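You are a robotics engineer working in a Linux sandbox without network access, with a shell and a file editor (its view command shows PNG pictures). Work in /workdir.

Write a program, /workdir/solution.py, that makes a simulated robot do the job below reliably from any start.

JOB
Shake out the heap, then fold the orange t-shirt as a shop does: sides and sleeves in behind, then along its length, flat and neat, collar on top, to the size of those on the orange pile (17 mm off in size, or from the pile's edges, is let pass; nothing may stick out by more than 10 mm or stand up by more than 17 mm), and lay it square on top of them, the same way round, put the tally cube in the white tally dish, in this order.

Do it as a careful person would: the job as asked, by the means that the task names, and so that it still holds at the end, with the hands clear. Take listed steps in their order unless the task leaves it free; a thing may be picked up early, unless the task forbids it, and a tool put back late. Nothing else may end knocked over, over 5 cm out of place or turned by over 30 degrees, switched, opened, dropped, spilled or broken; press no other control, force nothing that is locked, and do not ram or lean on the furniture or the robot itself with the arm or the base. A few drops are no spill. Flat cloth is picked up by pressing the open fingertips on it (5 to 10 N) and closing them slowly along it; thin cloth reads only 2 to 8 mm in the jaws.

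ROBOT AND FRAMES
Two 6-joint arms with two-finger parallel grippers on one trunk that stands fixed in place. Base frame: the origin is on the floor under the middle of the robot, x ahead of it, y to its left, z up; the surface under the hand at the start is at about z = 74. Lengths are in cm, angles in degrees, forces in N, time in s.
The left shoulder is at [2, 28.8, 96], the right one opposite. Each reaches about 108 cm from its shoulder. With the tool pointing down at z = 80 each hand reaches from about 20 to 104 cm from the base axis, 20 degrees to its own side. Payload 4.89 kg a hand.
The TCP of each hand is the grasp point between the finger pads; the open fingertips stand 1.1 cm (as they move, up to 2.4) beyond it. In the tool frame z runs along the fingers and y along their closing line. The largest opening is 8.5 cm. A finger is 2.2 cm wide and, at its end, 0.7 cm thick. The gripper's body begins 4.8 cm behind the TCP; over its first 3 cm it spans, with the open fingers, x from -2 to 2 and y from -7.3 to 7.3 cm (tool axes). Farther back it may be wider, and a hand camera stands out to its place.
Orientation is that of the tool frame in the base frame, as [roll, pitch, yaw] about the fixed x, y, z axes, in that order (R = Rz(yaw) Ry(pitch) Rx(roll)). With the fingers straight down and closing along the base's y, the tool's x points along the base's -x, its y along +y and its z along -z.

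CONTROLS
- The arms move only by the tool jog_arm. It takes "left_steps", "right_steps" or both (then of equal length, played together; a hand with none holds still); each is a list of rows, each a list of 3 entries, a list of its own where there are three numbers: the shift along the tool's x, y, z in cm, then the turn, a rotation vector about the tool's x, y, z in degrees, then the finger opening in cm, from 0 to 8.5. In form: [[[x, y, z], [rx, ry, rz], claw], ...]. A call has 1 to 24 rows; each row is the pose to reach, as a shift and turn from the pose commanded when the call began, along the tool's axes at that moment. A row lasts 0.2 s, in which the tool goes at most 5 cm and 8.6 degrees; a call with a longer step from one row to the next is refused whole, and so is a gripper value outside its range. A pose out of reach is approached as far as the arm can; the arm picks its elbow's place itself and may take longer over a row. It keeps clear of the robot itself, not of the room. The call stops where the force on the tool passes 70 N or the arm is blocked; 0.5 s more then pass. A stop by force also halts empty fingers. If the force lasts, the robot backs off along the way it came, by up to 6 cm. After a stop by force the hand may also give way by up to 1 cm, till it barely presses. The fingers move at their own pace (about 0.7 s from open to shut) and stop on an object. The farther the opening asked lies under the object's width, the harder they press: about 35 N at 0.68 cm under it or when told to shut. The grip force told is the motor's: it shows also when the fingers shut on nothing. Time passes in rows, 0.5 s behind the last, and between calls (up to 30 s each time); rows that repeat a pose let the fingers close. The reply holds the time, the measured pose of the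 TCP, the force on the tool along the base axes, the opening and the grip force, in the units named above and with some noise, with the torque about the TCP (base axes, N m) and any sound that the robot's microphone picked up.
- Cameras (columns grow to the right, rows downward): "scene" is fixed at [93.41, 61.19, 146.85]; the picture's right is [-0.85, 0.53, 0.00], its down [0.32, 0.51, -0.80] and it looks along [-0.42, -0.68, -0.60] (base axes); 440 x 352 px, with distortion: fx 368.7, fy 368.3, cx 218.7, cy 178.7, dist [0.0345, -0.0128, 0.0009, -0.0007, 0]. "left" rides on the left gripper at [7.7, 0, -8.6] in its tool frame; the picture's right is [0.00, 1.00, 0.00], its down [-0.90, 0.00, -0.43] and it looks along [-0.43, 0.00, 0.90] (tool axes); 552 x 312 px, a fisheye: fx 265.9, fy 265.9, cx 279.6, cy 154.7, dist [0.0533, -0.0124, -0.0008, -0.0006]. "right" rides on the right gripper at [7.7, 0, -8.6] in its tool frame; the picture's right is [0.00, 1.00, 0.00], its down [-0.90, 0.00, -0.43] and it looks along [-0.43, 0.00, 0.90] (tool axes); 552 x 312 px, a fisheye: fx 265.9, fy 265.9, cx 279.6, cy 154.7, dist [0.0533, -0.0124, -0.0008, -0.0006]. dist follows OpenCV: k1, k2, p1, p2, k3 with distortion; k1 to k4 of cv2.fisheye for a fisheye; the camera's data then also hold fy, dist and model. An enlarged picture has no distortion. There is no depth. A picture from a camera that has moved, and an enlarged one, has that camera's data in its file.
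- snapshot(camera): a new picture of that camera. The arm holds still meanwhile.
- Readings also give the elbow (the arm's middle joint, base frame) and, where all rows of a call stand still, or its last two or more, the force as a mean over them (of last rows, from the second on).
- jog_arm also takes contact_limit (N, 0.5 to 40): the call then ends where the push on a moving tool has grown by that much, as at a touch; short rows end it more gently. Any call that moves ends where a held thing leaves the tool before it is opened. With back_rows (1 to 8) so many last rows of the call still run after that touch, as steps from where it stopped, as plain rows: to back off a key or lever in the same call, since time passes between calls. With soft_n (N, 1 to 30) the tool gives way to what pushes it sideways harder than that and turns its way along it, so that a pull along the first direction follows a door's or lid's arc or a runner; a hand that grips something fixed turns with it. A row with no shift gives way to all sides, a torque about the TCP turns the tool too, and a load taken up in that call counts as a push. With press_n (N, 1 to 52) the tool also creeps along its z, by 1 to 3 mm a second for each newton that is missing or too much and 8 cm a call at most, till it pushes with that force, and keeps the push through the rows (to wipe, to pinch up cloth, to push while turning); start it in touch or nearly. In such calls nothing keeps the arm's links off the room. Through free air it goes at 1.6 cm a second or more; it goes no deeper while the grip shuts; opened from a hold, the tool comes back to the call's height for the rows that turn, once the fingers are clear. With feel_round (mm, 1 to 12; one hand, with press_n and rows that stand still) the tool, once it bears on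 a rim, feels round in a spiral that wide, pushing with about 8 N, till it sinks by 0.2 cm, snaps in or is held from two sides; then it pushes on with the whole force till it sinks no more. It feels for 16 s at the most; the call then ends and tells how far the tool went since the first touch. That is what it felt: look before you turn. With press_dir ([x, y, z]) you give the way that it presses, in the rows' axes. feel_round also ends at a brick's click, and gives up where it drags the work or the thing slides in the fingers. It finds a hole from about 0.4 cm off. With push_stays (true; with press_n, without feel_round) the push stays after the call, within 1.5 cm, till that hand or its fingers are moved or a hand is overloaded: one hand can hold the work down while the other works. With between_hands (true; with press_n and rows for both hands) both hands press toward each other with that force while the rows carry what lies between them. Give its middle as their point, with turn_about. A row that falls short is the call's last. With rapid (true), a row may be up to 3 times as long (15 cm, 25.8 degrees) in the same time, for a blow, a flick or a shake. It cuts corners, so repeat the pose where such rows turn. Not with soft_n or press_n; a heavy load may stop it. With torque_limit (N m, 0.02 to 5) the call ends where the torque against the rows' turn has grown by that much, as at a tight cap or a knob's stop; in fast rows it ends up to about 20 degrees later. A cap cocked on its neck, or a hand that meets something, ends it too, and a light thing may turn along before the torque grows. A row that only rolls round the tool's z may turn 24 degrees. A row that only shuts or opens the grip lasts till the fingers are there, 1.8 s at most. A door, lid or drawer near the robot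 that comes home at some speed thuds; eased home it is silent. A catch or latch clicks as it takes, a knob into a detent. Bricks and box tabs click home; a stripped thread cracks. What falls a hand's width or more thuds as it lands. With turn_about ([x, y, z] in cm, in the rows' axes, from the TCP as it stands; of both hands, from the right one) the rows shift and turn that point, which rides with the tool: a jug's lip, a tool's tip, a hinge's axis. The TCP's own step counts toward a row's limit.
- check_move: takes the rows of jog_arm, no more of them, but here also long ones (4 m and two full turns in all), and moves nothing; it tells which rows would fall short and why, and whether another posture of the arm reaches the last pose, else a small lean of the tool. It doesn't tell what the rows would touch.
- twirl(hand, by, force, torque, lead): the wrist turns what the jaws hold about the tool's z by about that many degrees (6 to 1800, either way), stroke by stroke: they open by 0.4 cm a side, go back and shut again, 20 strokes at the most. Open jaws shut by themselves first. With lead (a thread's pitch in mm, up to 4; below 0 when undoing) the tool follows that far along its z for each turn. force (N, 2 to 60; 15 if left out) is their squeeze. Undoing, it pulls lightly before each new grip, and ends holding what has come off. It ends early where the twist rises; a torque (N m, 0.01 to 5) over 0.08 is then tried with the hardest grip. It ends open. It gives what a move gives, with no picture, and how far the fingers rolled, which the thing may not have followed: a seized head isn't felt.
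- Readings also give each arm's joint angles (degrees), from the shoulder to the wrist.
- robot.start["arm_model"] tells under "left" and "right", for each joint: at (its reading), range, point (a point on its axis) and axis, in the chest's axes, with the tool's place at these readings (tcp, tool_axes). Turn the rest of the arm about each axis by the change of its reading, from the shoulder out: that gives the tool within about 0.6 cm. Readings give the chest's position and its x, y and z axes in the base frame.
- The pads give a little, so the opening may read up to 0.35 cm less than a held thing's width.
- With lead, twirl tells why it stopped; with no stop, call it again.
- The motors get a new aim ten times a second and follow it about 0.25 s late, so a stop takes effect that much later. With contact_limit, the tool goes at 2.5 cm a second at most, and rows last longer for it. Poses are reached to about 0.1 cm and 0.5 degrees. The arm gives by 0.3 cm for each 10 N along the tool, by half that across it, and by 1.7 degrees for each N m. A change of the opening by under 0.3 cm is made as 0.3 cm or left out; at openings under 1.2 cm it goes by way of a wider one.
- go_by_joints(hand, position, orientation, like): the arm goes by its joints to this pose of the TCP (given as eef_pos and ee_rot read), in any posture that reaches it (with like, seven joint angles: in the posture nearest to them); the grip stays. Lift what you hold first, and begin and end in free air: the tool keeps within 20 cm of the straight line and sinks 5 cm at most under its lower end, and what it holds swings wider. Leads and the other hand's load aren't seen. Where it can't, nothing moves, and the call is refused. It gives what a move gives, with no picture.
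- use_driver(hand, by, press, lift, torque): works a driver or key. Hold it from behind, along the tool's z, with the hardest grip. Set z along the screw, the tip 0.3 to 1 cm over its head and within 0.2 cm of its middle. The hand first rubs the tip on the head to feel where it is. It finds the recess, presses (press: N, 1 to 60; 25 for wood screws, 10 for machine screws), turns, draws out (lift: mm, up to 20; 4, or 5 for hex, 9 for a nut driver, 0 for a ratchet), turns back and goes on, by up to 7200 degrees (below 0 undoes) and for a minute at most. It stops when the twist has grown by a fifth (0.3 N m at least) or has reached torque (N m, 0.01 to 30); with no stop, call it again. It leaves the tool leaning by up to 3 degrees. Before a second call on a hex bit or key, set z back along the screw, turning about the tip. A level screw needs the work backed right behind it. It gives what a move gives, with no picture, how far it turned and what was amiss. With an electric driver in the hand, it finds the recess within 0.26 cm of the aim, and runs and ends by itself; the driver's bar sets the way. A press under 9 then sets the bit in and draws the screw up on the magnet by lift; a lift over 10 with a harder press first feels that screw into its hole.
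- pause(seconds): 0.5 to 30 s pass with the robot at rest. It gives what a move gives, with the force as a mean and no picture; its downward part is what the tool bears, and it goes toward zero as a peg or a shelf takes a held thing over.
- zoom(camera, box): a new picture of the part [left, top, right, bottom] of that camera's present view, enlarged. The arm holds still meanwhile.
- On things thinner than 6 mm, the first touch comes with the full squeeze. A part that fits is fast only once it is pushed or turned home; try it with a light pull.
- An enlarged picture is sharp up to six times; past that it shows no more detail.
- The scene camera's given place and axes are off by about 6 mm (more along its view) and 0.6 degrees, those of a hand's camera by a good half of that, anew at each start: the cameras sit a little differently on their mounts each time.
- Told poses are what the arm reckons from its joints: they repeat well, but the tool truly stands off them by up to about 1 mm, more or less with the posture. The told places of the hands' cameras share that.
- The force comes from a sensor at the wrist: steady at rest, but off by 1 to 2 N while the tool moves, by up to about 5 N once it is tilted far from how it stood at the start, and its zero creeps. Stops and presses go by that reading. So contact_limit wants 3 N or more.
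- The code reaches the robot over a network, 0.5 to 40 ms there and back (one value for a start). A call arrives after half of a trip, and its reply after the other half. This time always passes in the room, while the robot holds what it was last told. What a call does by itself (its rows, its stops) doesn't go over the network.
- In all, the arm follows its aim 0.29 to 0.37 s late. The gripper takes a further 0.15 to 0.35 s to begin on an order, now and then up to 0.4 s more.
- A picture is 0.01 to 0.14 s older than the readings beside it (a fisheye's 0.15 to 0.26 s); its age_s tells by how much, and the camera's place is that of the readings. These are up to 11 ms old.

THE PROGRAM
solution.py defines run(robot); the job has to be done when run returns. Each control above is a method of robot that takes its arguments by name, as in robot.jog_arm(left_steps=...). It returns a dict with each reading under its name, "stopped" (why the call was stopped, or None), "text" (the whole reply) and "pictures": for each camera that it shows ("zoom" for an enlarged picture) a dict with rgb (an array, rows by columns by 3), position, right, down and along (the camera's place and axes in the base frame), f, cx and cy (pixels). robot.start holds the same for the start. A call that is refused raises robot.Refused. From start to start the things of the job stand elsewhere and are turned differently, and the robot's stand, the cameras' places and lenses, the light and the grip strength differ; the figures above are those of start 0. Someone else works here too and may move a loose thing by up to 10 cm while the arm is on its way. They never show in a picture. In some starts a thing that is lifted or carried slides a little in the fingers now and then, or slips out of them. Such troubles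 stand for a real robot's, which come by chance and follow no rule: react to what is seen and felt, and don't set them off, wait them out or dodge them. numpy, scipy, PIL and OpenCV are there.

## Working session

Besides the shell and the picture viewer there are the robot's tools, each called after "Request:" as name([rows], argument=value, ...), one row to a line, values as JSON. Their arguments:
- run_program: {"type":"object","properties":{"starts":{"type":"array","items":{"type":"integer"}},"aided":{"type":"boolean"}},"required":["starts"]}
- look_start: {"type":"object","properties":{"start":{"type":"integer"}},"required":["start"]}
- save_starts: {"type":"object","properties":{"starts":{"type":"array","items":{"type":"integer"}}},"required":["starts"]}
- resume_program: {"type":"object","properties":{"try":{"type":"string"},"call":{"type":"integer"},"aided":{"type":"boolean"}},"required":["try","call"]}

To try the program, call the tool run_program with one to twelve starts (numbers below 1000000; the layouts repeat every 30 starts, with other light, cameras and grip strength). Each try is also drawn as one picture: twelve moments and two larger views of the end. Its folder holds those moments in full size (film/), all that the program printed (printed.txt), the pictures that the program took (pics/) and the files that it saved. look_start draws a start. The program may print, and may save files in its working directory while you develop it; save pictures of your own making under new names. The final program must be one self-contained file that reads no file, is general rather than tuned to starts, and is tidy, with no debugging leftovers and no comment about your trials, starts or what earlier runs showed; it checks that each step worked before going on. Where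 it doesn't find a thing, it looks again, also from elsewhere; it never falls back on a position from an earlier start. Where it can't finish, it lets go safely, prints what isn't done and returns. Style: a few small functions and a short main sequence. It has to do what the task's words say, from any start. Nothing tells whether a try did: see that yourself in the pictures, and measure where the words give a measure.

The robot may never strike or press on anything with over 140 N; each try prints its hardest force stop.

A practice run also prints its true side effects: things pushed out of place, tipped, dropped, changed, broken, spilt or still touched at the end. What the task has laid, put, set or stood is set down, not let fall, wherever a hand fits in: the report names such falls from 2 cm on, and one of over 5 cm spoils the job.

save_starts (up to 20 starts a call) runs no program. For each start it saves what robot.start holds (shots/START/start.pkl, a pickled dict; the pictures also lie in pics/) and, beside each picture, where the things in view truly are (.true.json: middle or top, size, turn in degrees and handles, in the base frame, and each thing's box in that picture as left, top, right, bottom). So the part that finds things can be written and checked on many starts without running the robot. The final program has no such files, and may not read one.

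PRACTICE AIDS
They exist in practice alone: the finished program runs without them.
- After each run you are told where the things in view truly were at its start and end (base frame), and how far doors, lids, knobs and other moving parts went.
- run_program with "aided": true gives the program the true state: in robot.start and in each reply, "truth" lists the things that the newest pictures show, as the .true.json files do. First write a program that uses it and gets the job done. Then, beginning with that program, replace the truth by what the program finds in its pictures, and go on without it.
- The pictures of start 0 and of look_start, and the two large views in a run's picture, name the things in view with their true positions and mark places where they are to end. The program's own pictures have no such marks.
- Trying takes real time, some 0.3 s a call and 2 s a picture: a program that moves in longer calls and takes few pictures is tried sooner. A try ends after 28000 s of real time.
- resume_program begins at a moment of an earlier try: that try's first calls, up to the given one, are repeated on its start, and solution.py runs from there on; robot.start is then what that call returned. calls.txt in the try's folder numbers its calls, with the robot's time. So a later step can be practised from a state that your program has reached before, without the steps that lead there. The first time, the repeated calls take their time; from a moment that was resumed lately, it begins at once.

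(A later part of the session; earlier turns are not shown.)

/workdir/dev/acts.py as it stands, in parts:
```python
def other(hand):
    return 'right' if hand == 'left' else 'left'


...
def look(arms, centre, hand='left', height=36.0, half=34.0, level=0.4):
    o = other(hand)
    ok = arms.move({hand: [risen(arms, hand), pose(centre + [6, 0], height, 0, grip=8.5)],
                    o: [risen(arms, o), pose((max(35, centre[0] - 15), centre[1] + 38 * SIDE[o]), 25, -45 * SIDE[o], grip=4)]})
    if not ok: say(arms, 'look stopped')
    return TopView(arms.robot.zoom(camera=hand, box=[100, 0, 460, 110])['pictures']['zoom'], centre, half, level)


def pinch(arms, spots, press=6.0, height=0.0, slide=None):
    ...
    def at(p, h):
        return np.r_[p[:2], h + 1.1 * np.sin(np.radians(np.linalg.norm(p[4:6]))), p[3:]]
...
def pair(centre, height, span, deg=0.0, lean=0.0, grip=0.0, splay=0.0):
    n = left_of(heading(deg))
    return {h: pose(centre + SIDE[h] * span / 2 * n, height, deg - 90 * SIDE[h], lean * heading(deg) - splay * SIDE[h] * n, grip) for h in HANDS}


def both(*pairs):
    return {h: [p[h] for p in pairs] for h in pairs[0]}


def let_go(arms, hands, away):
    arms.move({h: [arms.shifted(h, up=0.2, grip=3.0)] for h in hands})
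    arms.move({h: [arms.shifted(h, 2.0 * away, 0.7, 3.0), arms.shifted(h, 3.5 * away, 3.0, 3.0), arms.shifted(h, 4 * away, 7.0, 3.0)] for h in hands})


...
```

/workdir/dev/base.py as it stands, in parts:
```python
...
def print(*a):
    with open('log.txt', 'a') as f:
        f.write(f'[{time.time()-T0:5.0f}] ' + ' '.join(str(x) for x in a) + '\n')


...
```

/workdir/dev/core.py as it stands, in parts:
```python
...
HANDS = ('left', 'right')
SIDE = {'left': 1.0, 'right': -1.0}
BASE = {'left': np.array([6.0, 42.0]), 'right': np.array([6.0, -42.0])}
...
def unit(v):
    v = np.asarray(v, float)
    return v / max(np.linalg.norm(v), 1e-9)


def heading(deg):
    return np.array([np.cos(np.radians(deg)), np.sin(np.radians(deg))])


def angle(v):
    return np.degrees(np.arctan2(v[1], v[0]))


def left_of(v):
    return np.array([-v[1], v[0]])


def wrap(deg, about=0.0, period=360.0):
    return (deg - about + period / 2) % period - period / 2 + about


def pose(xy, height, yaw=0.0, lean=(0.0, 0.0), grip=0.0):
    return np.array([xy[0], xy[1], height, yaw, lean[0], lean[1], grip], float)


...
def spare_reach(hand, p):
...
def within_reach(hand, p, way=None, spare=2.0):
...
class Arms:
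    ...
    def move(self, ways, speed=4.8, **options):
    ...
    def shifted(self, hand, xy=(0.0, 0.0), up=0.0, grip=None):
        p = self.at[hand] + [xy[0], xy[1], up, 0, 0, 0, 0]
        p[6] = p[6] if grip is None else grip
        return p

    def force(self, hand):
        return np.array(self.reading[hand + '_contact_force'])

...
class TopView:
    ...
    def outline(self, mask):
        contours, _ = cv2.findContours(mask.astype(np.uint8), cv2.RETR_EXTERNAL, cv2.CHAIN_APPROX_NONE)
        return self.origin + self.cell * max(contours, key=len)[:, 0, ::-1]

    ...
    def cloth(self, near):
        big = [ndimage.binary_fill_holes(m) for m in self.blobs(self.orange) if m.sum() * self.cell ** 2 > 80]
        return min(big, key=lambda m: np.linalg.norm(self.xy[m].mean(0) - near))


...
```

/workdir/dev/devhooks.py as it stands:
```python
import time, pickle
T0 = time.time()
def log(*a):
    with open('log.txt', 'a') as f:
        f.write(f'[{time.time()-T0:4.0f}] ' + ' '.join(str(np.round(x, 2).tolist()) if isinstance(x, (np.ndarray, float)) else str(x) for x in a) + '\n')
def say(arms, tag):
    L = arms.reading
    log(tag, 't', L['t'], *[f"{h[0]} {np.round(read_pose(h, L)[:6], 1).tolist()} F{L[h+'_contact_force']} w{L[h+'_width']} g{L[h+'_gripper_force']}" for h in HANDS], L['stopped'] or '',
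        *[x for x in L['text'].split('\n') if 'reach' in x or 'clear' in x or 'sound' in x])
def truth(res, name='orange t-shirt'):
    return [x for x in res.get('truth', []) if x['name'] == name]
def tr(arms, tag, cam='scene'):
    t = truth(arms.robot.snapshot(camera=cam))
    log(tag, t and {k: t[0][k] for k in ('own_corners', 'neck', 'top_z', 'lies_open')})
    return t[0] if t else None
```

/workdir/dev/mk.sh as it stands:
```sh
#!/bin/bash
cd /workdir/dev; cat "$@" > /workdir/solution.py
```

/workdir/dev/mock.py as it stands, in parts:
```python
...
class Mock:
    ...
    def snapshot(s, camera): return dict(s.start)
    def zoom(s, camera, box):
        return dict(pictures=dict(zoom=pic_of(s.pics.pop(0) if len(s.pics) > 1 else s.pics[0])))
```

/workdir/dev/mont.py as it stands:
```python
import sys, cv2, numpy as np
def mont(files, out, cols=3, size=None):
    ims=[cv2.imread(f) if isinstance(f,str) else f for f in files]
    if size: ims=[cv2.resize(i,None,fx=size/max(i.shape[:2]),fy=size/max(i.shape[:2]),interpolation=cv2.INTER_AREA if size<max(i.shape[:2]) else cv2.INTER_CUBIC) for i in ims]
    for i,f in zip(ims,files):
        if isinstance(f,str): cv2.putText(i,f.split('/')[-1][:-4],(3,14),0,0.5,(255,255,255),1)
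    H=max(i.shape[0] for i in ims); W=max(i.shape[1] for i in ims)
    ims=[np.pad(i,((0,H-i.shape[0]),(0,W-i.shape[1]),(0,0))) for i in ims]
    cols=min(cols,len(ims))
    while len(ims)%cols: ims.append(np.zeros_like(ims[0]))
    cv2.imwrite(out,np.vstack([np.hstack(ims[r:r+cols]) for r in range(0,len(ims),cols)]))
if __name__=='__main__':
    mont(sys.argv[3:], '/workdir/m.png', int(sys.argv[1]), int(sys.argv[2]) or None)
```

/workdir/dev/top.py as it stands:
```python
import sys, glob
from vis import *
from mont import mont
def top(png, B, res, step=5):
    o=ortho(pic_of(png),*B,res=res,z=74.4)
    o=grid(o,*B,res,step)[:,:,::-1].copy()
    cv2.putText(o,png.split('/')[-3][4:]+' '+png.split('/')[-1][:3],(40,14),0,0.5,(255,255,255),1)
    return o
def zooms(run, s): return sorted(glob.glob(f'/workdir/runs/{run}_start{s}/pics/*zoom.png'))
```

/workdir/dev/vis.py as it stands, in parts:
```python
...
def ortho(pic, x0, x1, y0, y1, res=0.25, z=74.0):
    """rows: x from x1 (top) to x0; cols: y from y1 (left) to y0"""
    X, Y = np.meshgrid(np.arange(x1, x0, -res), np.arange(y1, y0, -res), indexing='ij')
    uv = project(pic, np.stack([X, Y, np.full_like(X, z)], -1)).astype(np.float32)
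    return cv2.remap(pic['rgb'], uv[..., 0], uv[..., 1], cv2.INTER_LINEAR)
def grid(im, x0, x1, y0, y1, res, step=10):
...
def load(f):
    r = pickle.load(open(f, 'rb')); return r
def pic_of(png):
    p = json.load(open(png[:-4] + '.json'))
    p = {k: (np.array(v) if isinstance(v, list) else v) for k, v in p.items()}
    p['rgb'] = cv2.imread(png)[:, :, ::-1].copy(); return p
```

```bash
cd /workdir/dev; cat > var.py <<'E'
VAR={(80.9, -16.3, 232.8): 0, (93.3, 46.0, 177.3): 1, (93.8, -24.4, 193.7): 2, (86.8, 6.9, 194.8): 3, (79.8, 20.0, 193.0): 4, (24.8, -4.8, 191.4): 5, (66.4, -20.3, 198.5): 6, (71.5, -7.7, 198.6): 7, (33.4, -5.0, 194.4): 8, (83.9, 103.5, 172.6): 9, (95.0, 9.4, 228.9): 10, (74.8, -1.8, 198.0): 11}
def variant(robot):
    pics = robot.start.get('pictures') or {}
    p = (pics if 'scene' in pics else robot.snapshot(camera='scene')['pictures'])['scene']['position']
    return min((np.linalg.norm(p-np.array(k)),v) for k,v in VAR.items())[1]
def V(*a): return np.array(a, float)
E
cat > e6.py <<'E'
def box_of(view, m, up):
    o = view.outline(m)
    (cx, cy), (w, h), a = cv2.minAreaRect(o.astype(np.float32))
    up = heading(wrap(a, angle(up), 90)); n = left_of(up); U = o @ up; N = o @ n
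    mid = np.array([U.max() + U.min(), N.max() + N.min()]) / 2
    lo = np.median(U[(U < mid[0]) & (abs(N - mid[1]) < 7)]); hi = np.median(U[(U > mid[0]) & (abs(N - mid[1]) < 7)])
    r = np.median(N[(N < mid[1]) & (abs(U - mid[0]) < 8)]); l = np.median(N[(N > mid[1]) & (abs(U - mid[0]) < 8)])
    return (lo + hi) / 2 * up + (l + r) / 2 * n, up, hi - lo, l - r
def stereo(arms, hand, c):
    for dy in (5, -5):
        arms.move({hand: pose(c + [7, dy], 20, 0, grip=8.5)}); arms.robot.zoom(camera=hand, box=[130, 0, 430, 120])
def spin(arms, hand, c, to, deg, force):
    arms.move({hand: [pose(c, 10, -deg / 2, grip=8.5), pose(c, 0.5, -deg / 2, grip=8.5)], other(hand): pose((50, 40 * -SIDE[hand]), 25, 0, grip=4)})
    z0 = arms.force(hand)[2]
    for k in range(8):
        arms.move({hand: arms.shifted(hand, up=-max(0.15, 0.5 - 0.1 * (arms.force(hand)[2] - z0)))}); say(arms, 'press')
        if arms.force(hand)[2] - z0 > force: break
    h = arms.at[hand][2]
    arms.move({hand: pose(to, h, deg / 2, grip=8.5)}); say(arms, 'spun')
    arms.move({hand: arms.shifted(hand, up=8)})
def run(robot):
    arms = Arms(robot)
    v = variant(robot); log('variant', v, time.time())
    pc, pd = V(62.8, -41.7), -8.0; pu = heading(pd); pn = left_of(pu)
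    c = V(78, 4)
    view = TopView(robot.zoom(camera='left', box=[100, 0, 460, 110])['pictures']['zoom'], c, 34, 1.5)
    c, up, L, W = box_of(view, view.cloth(c), V(1, 0)); n = left_of(up); log('box', c, angle(up), L, W)
    stereo(arms, 'left', c)
    if v != 1:
        spin(arms, 'left', c, V(64, 0), 180, 3 if v == 0 else 7)
        view = look(arms, V(64, 0), level=1.5); tr(arms, 'spun', 'left')
        c, up, L, W = box_of(view, view.cloth(V(64, 0)), V(1, 0)); n = left_of(up); log('box', c, angle(up), L, W)
        deg = angle(up); d = W - 4.0
        pinch(arms, pair(c + (L / 2 - 1.3) * up, 0, d, deg, grip=4.5, splay=15), height=0.2, slide={h: -2.0 * up for h in HANDS})
        e = c + (L / 2 - 3.3) * up; d += 0.3
        arms.move(both(pair(e - 3 * up, 7, d, deg, splay=15), pair(e - 13 * up, 19, d, deg, splay=15), pair(e - 15 * up, 27, d, deg, splay=15)), speed=4); say(arms, 'lifted')
        tr(arms, 'hang')
        R = lambda u, h, lean=0: pair(pc + u * pu, 4.2 + h, d, pd, lean, splay=15)
        arms.move(both(R(12, 23), R(12, 23)), speed=4); tr(arms, 'hang'); say(arms, 'over')
        arms.move(both(R(12, 19), R(4, 14.5, 10), R(-6.5, 3.5, 25), R(-8.5, 1.5, 30)), speed=3); say(arms, 'set')
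        let_go(arms, HANDS, -pu)
    else:
        deg = angle(up); e = c - (W / 2 - 1.3) * n; d = L - 5.5
        S = lambda p, h, deg, lean=0, grip=0: dict(left=pose(p - (d / 2 + 0.7) * heading(deg), h, deg, 25 * heading(deg) + lean * left_of(heading(deg)), grip), right=pose(p + (d / 2 - 0.7) * heading(deg), h, deg, lean * left_of(heading(deg)), grip))
        pinch(arms, S(e, 0, deg, grip=4.5), height=0.2, slide={h: 2.0 * n for h in HANDS})
        e = e + 2 * n
        arms.move(both(S(e + 3 * n, 7, deg), S(e + 11 * n, 16, deg), S(e + 12 * n, 24, deg)), speed=4); say(arms, 'lifted'); tr(arms, 'hang')
        R = lambda k, h, lean=0: S(pc + k * pn, 4.2 + h, pd, lean)
        arms.move(both(R(-10, 20), R(-10, 20)), speed=4); tr(arms, 'hang'); say(arms, 'over')
        arms.move(both(R(-10, 16), R(-3, 12, -10), R(4.5, 3.5, -25), R(6.5, 1.5, -30)), speed=3); say(arms, 'set')
        let_go(arms, HANDS, pn)
    look(arms, pc, 'right', level=5); tr(arms, 'done', 'right')
    stereo(arms, 'right', pc); log('end', time.time())
E
./mk.sh core.py devhooks.py acts.py var.py e6.py
cat > t.py <<'E'
import sys, runpy, glob, time
from mock import *
g=runpy.run_path('/workdir/solution.py')
import os
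if os.path.exists('log.txt'): os.remove('log.txt')
z=lambda r,s,k=-1: sorted(glob.glob(f'/workdir/runs/{r}_start{s}/pics/*zoom.png'))[k]
for s in sys.argv[1:]:
    m=Mock(int(s),[z('009',42,4)])
    t=time.time(); g['run'](m); print(s,m.t,time.time()-t)
E
python3 t.py 12 42; grep -v " t " log.txt | cut -c1-100
```

```text
12 42.49999999999999 0.7373592853546143
42 23.700000000000006 0.5803802013397217
[   0] variant 0 1798134964.82
[   0] box [78.64, 4.09] 2.86 21.21 18.65
[   0] spun {'own_corners': [[68.9, 5.2, 74.1], [61.6, 6.1, 74.1], [58.7, 17.4, 74.1], [64.6, -2.1, 
[   0] box [78.65, 4.11] 2.86 21.21 18.63
[   1] hang {'own_corners': [[68.9, 5.2, 74.1], [61.6, 6.1, 74.1], [58.7, 17.4, 74.1], [64.6, -2.1, 
[   1] hang {'own_corners': [[68.9, 5.2, 74.1], [61.6, 6.1, 74.1], [58.7, 17.4, 74.1], [64.6, -2.1, 
[   1] done {'own_corners': [[68.9, 5.2, 74.1], [61.6, 6.1, 74.1], [58.7, 17.4, 74.1], [64.6, -2.1, 
[   1] end 1798134965.56
[   1] variant 1 1798134965.57
[   1] box [78.64, 4.09] 2.86 21.21 18.65
[   1] hang {'own_corners': [[68.9, 5.2, 74.1], [61.6, 6.2, 74.1], [58.7, 17.5, 74.1], [64.6, -2.1, 
[   1] hang {'own_corners': [[68.9, 5.2, 74.1], [61.6, 6.2, 74.1], [58.7, 17.5, 74.1], [64.6, -2.1, 
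[   1] done {'own_corners': [[68.9, 5.2, 74.1], [61.6, 6.2, 74.1], [58.7, 17.5, 74.1], [64.6, -2.1, 
[   1] end 1798134966.15
```

Request:
resume_program(try="009_start12", call=47, aided=true)

```text
start 12: the program ran to its end; ended at 138 s after 32 calls; force stops 0; side effects: none; picture: runs/010_start12/film.png
truly, at the start (base frame, cm): orange t-shirt middle [61.1, 6.7, 77.2], its own corners (two of the hem, then the upper outer ends) [[68.9, 5.2, 74.1], [61.6, 6.1, 74.1], [58.7, 17.4, 74.1], [64.6, -2.1, 74.1]], the middle of its top edge [53.5, 10.9, 74.5], 21% lying open; tally cube middle [60.4, 38.4, 75.2], turned 113.0 degrees; white tally dish top [88.5, -58.4, 74.3], turned 16.0 degrees; folded orange t-shirt middle [62.8, -41.7, 77.1], turned -98.0 degrees; folded orange t-shirt middle [63.8, -42.0, 75.0], turned -101.0 degrees
truly, at the end (base frame, cm): orange t-shirt middle [62.4, -42.0, 79.8], its own corners (two of the hem, then the upper outer ends) [[71.4, -36.2, 78.5], [67.9, -47.7, 78.8], [65.1, -47.3, 80.4], [64.8, -40.0, 79.0]], the middle of its top edge [74.5, -43.9, 77.9], 30% lying open; tally cube middle [60.4, 38.4, 75.2], turned 113.0 degrees; white tally dish top [88.5, -58.4, 74.3], turned 16.0 degrees; folded orange t-shirt middle [62.8, -41.7, 77.1], turned -98.0 degrees; folded orange t-shirt middle [63.8, -42.0, 75.0], turned -101.0 degrees; white tally dish middle [88.5, -58.4, 75.7], turned 16.0 degrees
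```

Request:
resume_program(try="009_start42", call=47, aided=true)

```text
start 42: the program ran to its end; ended at 130 s after 23 calls; force stops 0; side effects: none; picture: runs/011_start42/film.png
truly, at the start (base frame, cm): orange t-shirt middle [61.1, 6.7, 77.2], its own corners (two of the hem, then the upper outer ends) [[68.9, 5.2, 74.1], [61.6, 6.2, 74.1], [58.7, 17.5, 74.1], [64.6, -2.1, 74.1]], the middle of its top edge [53.5, 10.9, 74.5], 21% lying open; tally cube middle [60.4, 38.4, 75.2], turned 113.0 degrees; white tally dish top [88.5, -58.3, 74.3], turned 16.0 degrees; folded orange t-shirt middle [62.8, -41.6, 77.1], turned -98.0 degrees; folded orange t-shirt middle [63.8, -42.0, 75.0], turned -101.0 degrees
truly, at the end (base frame, cm): orange t-shirt middle [62.1, -40.9, 79.6], its own corners (two of the hem, then the upper outer ends) [[72.4, -39.2, 79.3], [72.1, -45.2, 78.7], [66.8, -33.8, 78.3], [62.5, -45.0, 80.0]], the middle of its top edge [72.4, -44.9, 78.9], 25% lying open; tally cube middle [60.4, 38.4, 75.2], turned 113.0 degrees; white tally dish top [88.5, -58.3, 74.3], turned 16.0 degrees; folded orange t-shirt middle [62.8, -41.6, 77.1], turned -98.0 degrees; folded orange t-shirt middle [63.8, -42.0, 75.0], turned -101.0 degrees; white tally dish middle [88.5, -58.3, 75.7], turned 16.0 degrees
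```

```bash
cd /workdir/dev; for r in 010_start12 011_start42; do cut -c1-215 ../runs/$r/log.txt; ls ../runs/$r/pics | grep png | tr '\n' ' '; done
python3 - <<'E'
from top import *
ims=[]
z=zooms('010',12); z2=zooms('011',42)
def T(f,B,zz):
    o=ortho(pic_of(f),*B,res=0.075,z=zz); return grid(o,*B,0.075,5)[:,:,::-1].copy()
ims=[T(z[-4],(48,80,-16,16),75.5),T(z[-3],(47,79,-58,-26),79.5),T(z2[-3],(47,79,-58,-26),79.5)]
ims+=[cv2.imread(z[-1]),cv2.imread(z2[-1])]
mont(ims,'/workdir/m.png',3,500)
E
```

```text
[ 511] variant 0 1798135585.97
[ 513] box [78.92, 4.81] 2.63 21.08 18.66
[ 535] press t 100.9 l [79.1, 4.8, 0.1, -89.9, 0.2, -0.1] F[0.3, 0.7, 1.1] w8.51 g0.0 r [49.9, -40.0, 25.0, 0.2, 0.0, -0.3] F[-0.1, 0.2, 0.2] w4.0 g0.1 
[ 542] press t 101.8 l [79.0, 4.8, -0.3, -89.9, 0.2, -0.1] F[0.9, -0.2, 2.0] w8.51 g0.2 r [49.9, -40.0, 25.0, 0.2, 0.0, -0.3] F[0.0, 0.0, 0.2] w4.0 g0.1 
[ 549] press t 102.7 l [79.0, 4.8, -0.5, -89.9, 0.0, -0.1] F[0.7, 0.2, 4.6] w8.58 g1.0 r [49.9, -40.0, 25.0, 0.2, 0.0, -0.3] F[0.1, 0.5, 0.3] w4.0 g0.0 
[ 599] spun t 107.7 l [64.2, -0.1, -0.6, 89.8, 0.5, 0.1] F[2.6, -0.1, 4.2] w8.51 g0.5 r [49.9, -40.0, 25.0, 0.2, 0.0, -0.3] F[-0.1, 0.1, 0.2] w4.0 g0.1 
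[ 612] spun {'own_corners': [[55.7, 8.1, 74.7], [54.8, -2.3, 74.5], [62.7, -4.2, 75.9], [66.5, 2.7, 76.1]], 'neck': [54.4, 3.9, 74.2], 'top_z': 78.2, 'lies_open': 0.28}
[ 612] box [64.53, 0.78] -13.24 21.19 18.77
[ 627] down t 117.0 l [75.4, 5.8, 0.8, -103.0, -3.4, -14.6] F[-0.3, -0.5, 5.0] w4.54 g0.3 r [71.8, -8.7, 0.7, 76.5, 3.3, 14.6] F[-0.4, 0.6, 7.4] w4.54 g1.9 
[ 654] shut t 119.6 l [73.5, 6.2, 1.0, -103.0, -2.7, -14.9] F[1.5, 0.7, 8.2] w0.58 g41.0 r [70.0, -8.3, 0.9, 76.7, 3.5, 14.6] F[-0.2, -0.1, 8.8] w0.58 g40.5 
[ 703] lifted t 122.1 l [58.7, 9.8, 26.9, -103.0, -3.0, -14.8] F[0.0, 0.1, -0.8] w0.51 g39.9 r [55.2, -4.8, 26.8, 76.6, 3.3, 14.4] F[0.1, 0.6, -0.3] w0.58 g40.8 
[ 705] hang {'own_corners': [[56.2, 9.4, 82.8], [53.3, -2.0, 84.0], [54.1, -2.4, 89.4], [55.8, 5.1, 90.9]], 'neck': [57.5, 2.3, 79.7], 'top_z': 103.0, 'lies_open': 0.09}
[ 777] hang {'own_corners': [[74.0, -37.8, 83.0], [71.1, -48.3, 84.5], [71.9, -48.4, 89.6], [72.3, -41.1, 90.2]], 'neck': [75.1, -43.2, 80.3], 'top_z': 103.5, 'lies_open': 0.1}
[ 777] over t 125.6 l [75.8, -36.0, 27.2, -98.1, 21.5, -41.0] F[-0.1, 0.6, -1.6] w0.48 g38.7 r [73.5, -50.9, 27.3, 81.7, 2.1, 14.5] F[-0.4, 1.5, 0.3] w0.58 g40.5 
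[ 842] set t 129.2 l [55.6, -33.2, 5.7, -98.0, 28.0, -18.8] F[1.2, 0.9, 0.8] w0.48 g37.8 r [53.2, -48.1, 5.8, 82.1, 31.6, 10.6] F[1.4, 0.4, 0.3] w0.51 g40.3 
[ 869] done {'own_corners': [[71.4, -36.2, 78.5], [67.9, -47.7, 78.8], [65.1, -47.3, 80.4], [64.8, -40.0, 79.0]], 'neck': [74.5, -43.9, 77.9], 'top_z': 82.0, 'lies_open': 0.3}
[ 875] end 1798135949.89
063_scene.png 064_zoom.png 066_zoom.png 068_zoom.png 078_zoom.png 079_left.png 086_scene.png 088_scene.png 094_zoom.png 095_right.png 097_zoom.png 099_zoom.png [ 663] variant 1 1798136755.91
[ 665] box [78.62, 4.09] 2.34 21.29 18.69
[ 689] down t 108.8 l [70.3, -4.2, 0.9, 2.1, 25.3, 1.3] F[-0.4, 0.2, 4.9] w4.52 g1.2 r [86.2, -3.6, 0.5, 2.1, -0.2, 0.3] F[-1.0, 0.3, 8.1] w4.52 g1.5 
[ 712] shut t 111.0 l [70.2, -2.3, 1.1, 2.1, 25.1, 1.0] F[-0.7, -0.3, 5.7] w0.48 g33.5 r [86.2, -1.8, 0.8, 2.3, -0.1, -0.0] F[0.2, -1.5, 10.8] w0.88 g10.9 
[ 741] lifted t 113.5 l [69.8, 9.8, 24.0, 2.1, 24.9, 1.0] F[1.3, 0.5, -2.0] w0.43 g33.4 r [85.7, 10.3, 23.7, 2.1, 15.7, 10.3] F[0.3, -0.5, -0.3] w0.84 g10.0 
[ 742] hang {'own_corners': [[88.2, 11.0, 95.6], [86.8, 14.4, 75.7], [78.4, 12.5, 74.1], [77.3, 11.3, 93.2]], 'neck': [89.0, 9.9, 89.5], 'top_z': 100.8, 'lies_open': 0.13}
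[ 791] hang {'own_corners': [[70.6, -52.1, 95.5], [72.0, -44.9, 79.1], [66.7, -33.9, 78.9], [60.6, -49.4, 90.7]], 'neck': [71.9, -52.4, 89.6], 'top_z': 100.9, 'lies_open': 0.22}
[ 791] over t 117.9 l [52.7, -50.3, 24.1, -7.9, 37.1, -28.0] F[1.5, -0.8, -2.6] w0.43 g33.4 r [68.5, -52.6, 24.2, -7.9, -0.1, 0.0] F[-0.8, 0.2, 0.4] w0.84 g10.2 
[ 833] set t 120.8 l [55.1, -33.9, 5.9, -8.3, 20.4, -33.6] F[1.4, -3.1, 1.4] w0.43 g33.6 r [70.8, -36.3, 5.7, -8.0, -4.5, -30.0] F[0.2, -0.5, 0.4] w0.84 g9.7 
[ 869] done {'own_corners': [[72.4, -39.2, 79.3], [72.1, -45.2, 78.7], [66.8, -33.8, 78.3], [62.5, -45.0, 80.0]], 'neck': [72.4, -44.9, 78.9], 'top_z': 82.7, 'lies_open': 0.25}
[ 876] end 1798136968.22
065_scene.png 066_zoom.png 068_zoom.png 070_zoom.png 077_scene.png 079_scene.png 085_zoom.png 086_right.png 088_zoom.png 090_zoom.png 
```

View /workdir/m.png

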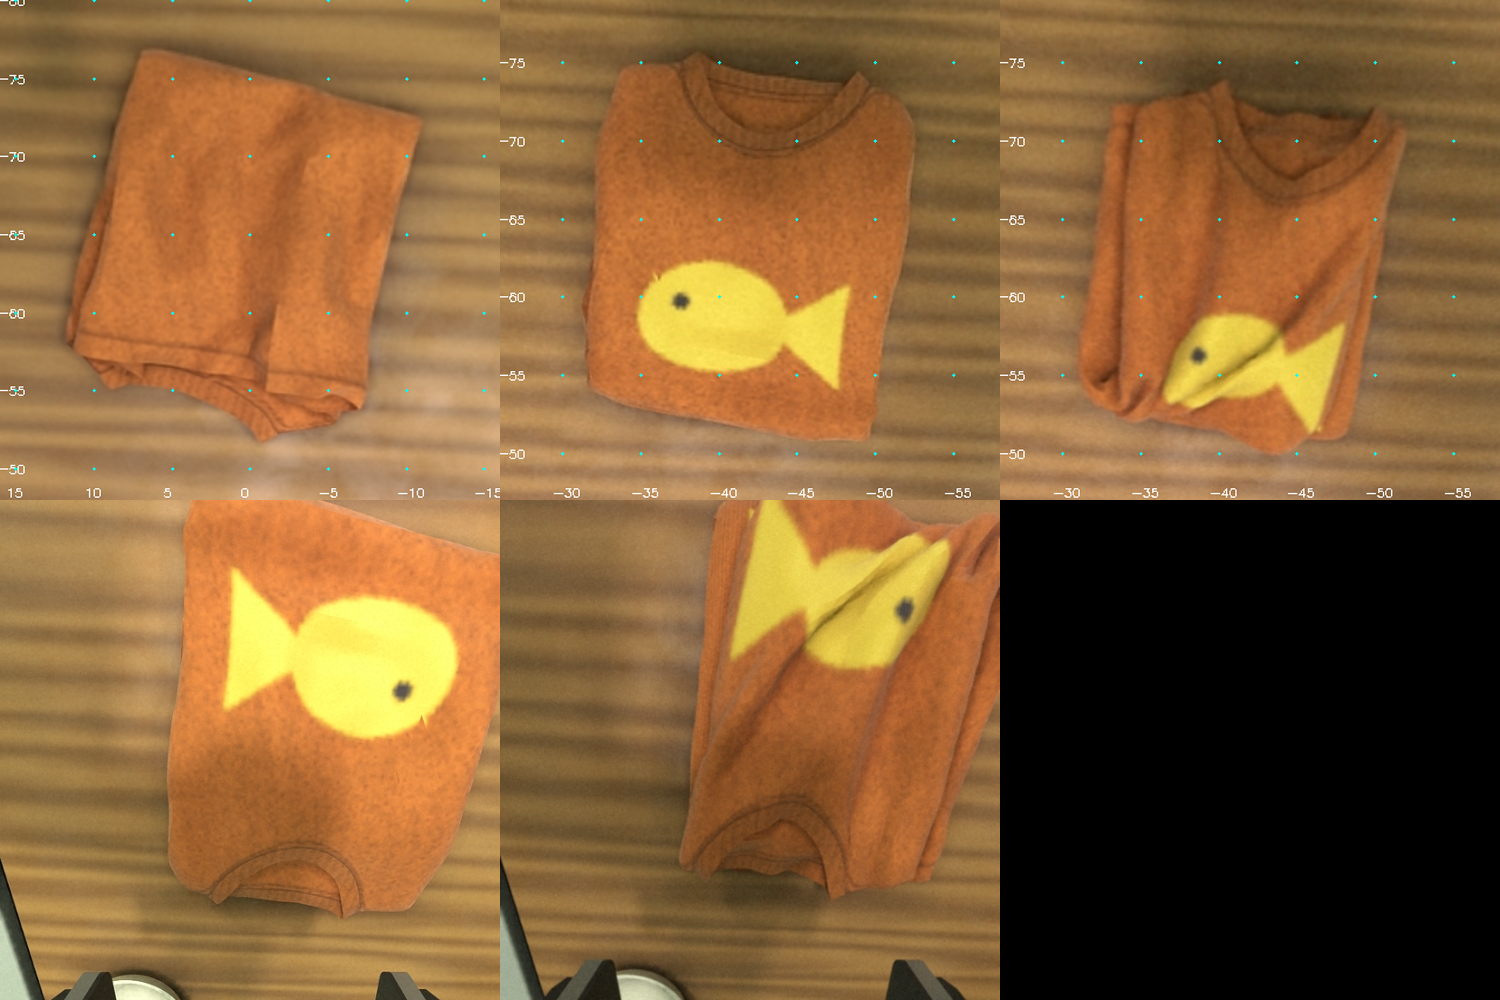

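```bash
cd /workdir/dev; cat > lay.py <<'E'
import json,glob,numpy as np
def things(s):
    T={}
    for f in sorted(glob.glob(f'/workdir/shots/{s}/pics/000_*.true.json')):
        for t in json.load(open(f))['things']:
            if t['name'] not in T or (t['name'].startswith('folded') and t['centre'][2]>T[t['name']]['centre'][2]): T[t['name']]=t
    return T
E
python3 - <<'E'
from lay import *
from core import *
for s in range(30):
    T=things(s); p=T['folded orange t-shirt']; c=np.array(p['centre'][:2]); pd=wrap(p['yaw']+90,0,180); pu=heading(pd); pn=left_of(pu)
    def ok(u,h,n=7.8): return spare_reach('left',within_reach('left',pose(c+u*pu+n*pn,h,pd-90),spare=1.0))>0.5
    us=[u for u in range(-14,16) if ok(u,23)]
    ns=[n for n in np.arange(7.8,30) if ok(11,23,n)]
    print(s,round(pd),'max u',us[-1] if us else None,'final',ok(-8.5,5.7),'shift',round(ns[0]-7.8), end=' | ')
    if s%3==2: print()
E
python3 - <<'E'
from vis import *
from mont import mont
ims=[]
for s in (13,8,26,4):
    st=load(f'/workdir/shots/{s}/start.pkl')
    o=ortho(st['pictures']['scene'],10,130,-125,115,0.35); o=grid(o,10,130,-125,115,0.35,20)[:,:,::-1].copy(); cv2.putText(o,str(s),(40,20),0,0.7,(255,255,255),2); ims.append(o)
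mont(ims,'/workdir/m.png',2)
E
```

```text
0 -20 max u 8 final True shift 4 | 1 -17 max u 15 final True shift 0 | 2 -11 max u 11 final True shift 0 | 
3 5 max u 15 final True shift 0 | 4 -5 max u 1 final True shift 9 | 5 11 max u 15 final True shift 0 | 
6 20 max u 15 final True shift 0 | 7 -8 max u 15 final True shift 0 | 8 -7 max u 15 final True shift 0 | 
9 -15 max u 15 final True shift 0 | 10 -5 max u 13 final True shift 0 | 11 16 max u 15 final True shift 0 | 
12 -8 max u 15 final True shift 0 | 13 0 max u 15 final True shift 0 | 14 -5 max u 15 final True shift 0 | 
15 9 max u 15 final True shift 0 | 16 6 max u 15 final True shift 0 | 17 -20 max u 15 final True shift 0 | 
18 9 max u 15 final True shift 0 | 19 7 max u 15 final True shift 0 | 20 -16 max u 10 final True shift 2 | 
21 6 max u 15 final True shift 0 | 22 24 max u 15 final True shift 0 | 23 -6 max u 15 final True shift 0 | 
24 -12 max u 2 final True shift 11 | 25 2 max u 15 final True shift 0 | 26 4 max u None final False shift 8 | 
27 7 max u 15 final True shift 0 | 28 0 max u 15 final True shift 0 | 29 21 max u 15 final True shift 0 | 
```

View /workdir/m.png

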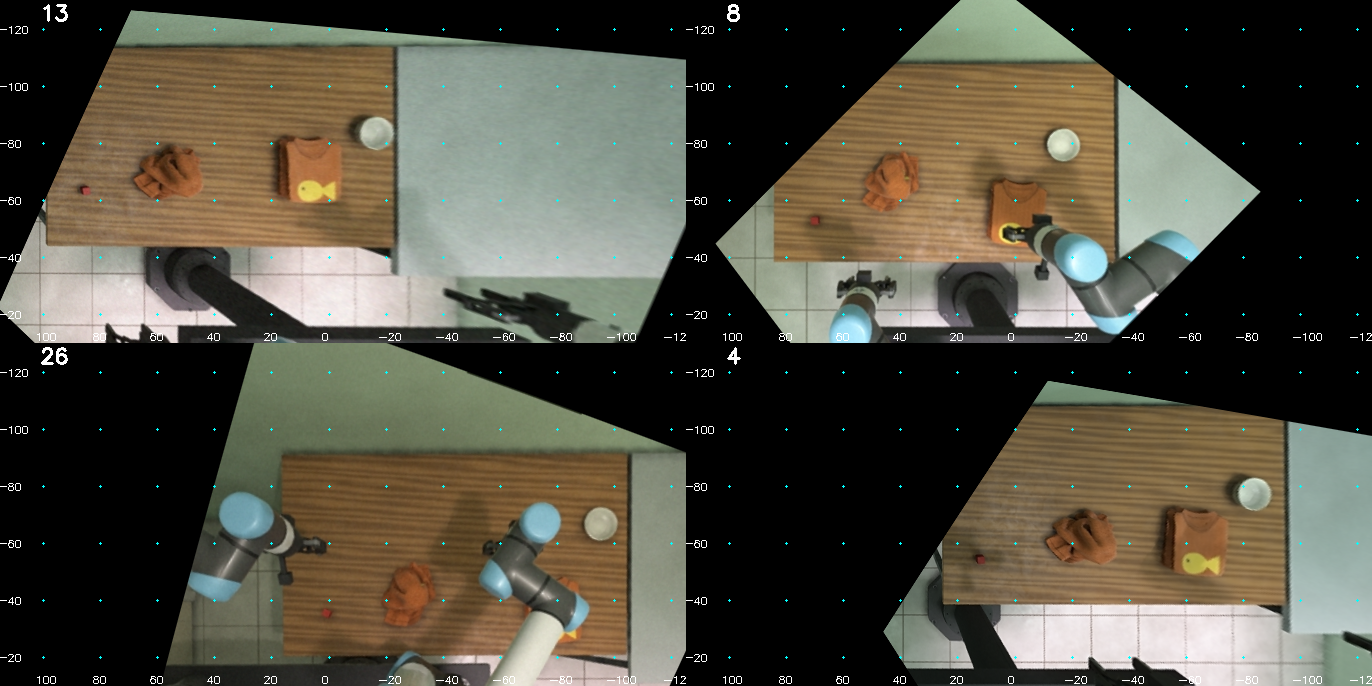

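```bash
cd /workdir/dev; cat > stereo.py <<'E'
from top import *
from scipy import ndimage as ni
def height(f1,f2,c,z0,z1,half=14,res=0.08):
    B=(c[0]-half,c[0]+half,c[1]-half,c[1]+half); P=[pic_of(f) for f in (f1,f2)]
    zs=np.arange(z0,z1,0.08); S=[]
    for z in zs:
        g=[]
        for p in P:
            o=ortho(p,*B,res=res,z=z).astype(np.float32); a=np.log(o.sum(2)+10); a=cv2.GaussianBlur(a,(0,0),0.8)-cv2.GaussianBlur(a,(0,0),3)
            g.append(a/np.sqrt(cv2.GaussianBlur(a*a,(0,0),4)+1e-6))
        S.append(cv2.GaussianBlur(g[0]*g[1],(0,0),5))
    S=np.array(S); H=zs[S.argmax(0)]; conf=S.max(0)
    return ni.median_filter(H,7),conf,ortho(P[0],*B,res=res,z=(z0+z1)/2)
def show(H,conf,z0,z1):
    im=cv2.applyColorMap(np.uint8(np.clip((H-z0)/(z1-z0),0,1)*255),cv2.COLORMAP_JET); im[conf<0.3]=0
    for i in range(20,H.shape[0],35):
        for j in range(10,H.shape[1],38):
            if conf[i,j]>0.3: cv2.putText(im,f'{H[i,j]-z0:.1f}',(j-10,i+4),0,0.38,(0,0,0),1)
    return im
E
python3 - <<'E'
from stereo import *
z=zooms('010',12); ims=[]
for a,b,c,z0 in ((z[-2],z[-1],(63,-42),78.2),(z[1],z[2],(79,4.5),74)):
    H,conf,o=height(a,b,c,z0-1,z0+5.5); ims+=[o[:,:,::-1].copy(),show(H,conf,z0,z0+4.5)]
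mont(ims,'/workdir/m.png',4)
for f in (z[0],z[1]): print({k:v for k,v in pic_of(f).items() if k!='rgb'})
E
```

```text
{'position': array([ 75.79,   6.17, 118.88]), 'right': array([ 0.0118,  0.9947, -0.1026]), 'down': array([0.788 , 0.0539, 0.6134]), 'along': array([ 0.6156, -0.0882, -0.7831]), 'f': 310.4, 'cx': 275.0, 'cy': 420.8, 'age_s': 0.188}
{'position': array([ 78.28,   9.76, 105.  ]), 'right': array([0.0013, 1.    , 0.003 ]), 'down': array([ 0.9019, -0.0024,  0.4321]), 'along': array([ 0.4321,  0.0021, -0.9019]), 'f': 394.3, 'cx': 275.0, 'cy': 444.1, 'age_s': 0.214}
```

View /workdir/m.png

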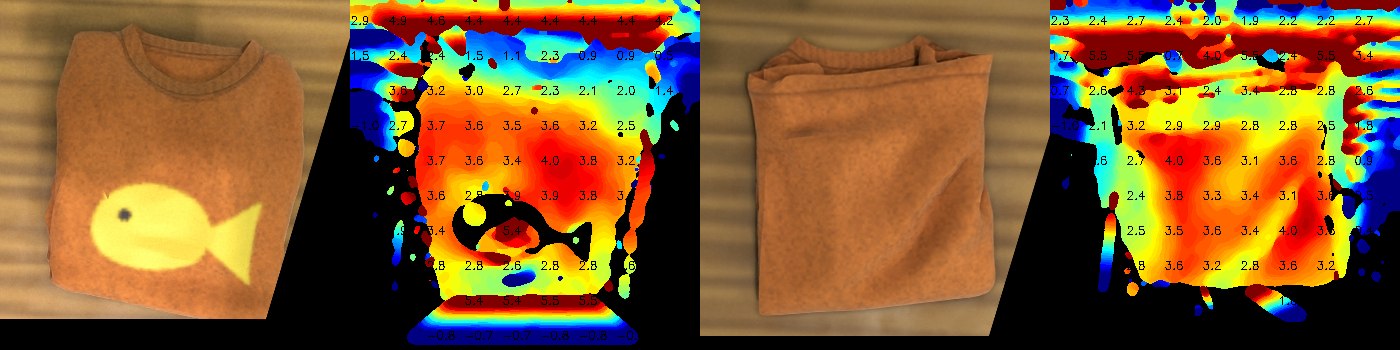

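```bash
cd /workdir/dev; cat > e7.py <<'E'
def over(hand, centre, height):
    p = pose(np.asarray(centre) + [7.7, 0], height, 0, grip=8.5)
    while spare_reach(hand, p) < 2.0:
        p[:2] -= unit(p[:2] - BASE[hand])
    return p
def run(robot):
    arms = Arms(robot)
    ok = arms.move({h: over(h, (60, 44 * SIDE[h]), 45) for h in HANDS}); say(arms, 'survey')
    T = {}
    for h in HANDS:
        robot.zoom(camera=h, box=[50, 0, 510, 20])
        for t in robot.snapshot(camera=h)['truth'] + robot.start['truth']:
            if t['name'] not in T or t.get('centre', [0] * 3)[2] > T[t['name']].get('centre', [0] * 3)[2] + 1: T[t['name']] = t
    for name, height in (('orange t-shirt', 36), ('folded orange t-shirt', 32), ('tally cube', 16), ('white tally dish', 20)):
        c = np.array((T[name].get('centre') or T[name]['top'])[:2])
        h = 'left' if c[1] > 0 else 'right'
        arms.move({h: over(h, c, height), other(h): pose((50, -45 * SIDE[h]), 30, 0, grip=8.5)})
        robot.zoom(camera=h, box=[90, 0, 470, 30])
    log(T)
E
./mk.sh core.py devhooks.py acts.py var.py e7.py
```

```text
(no output)
```

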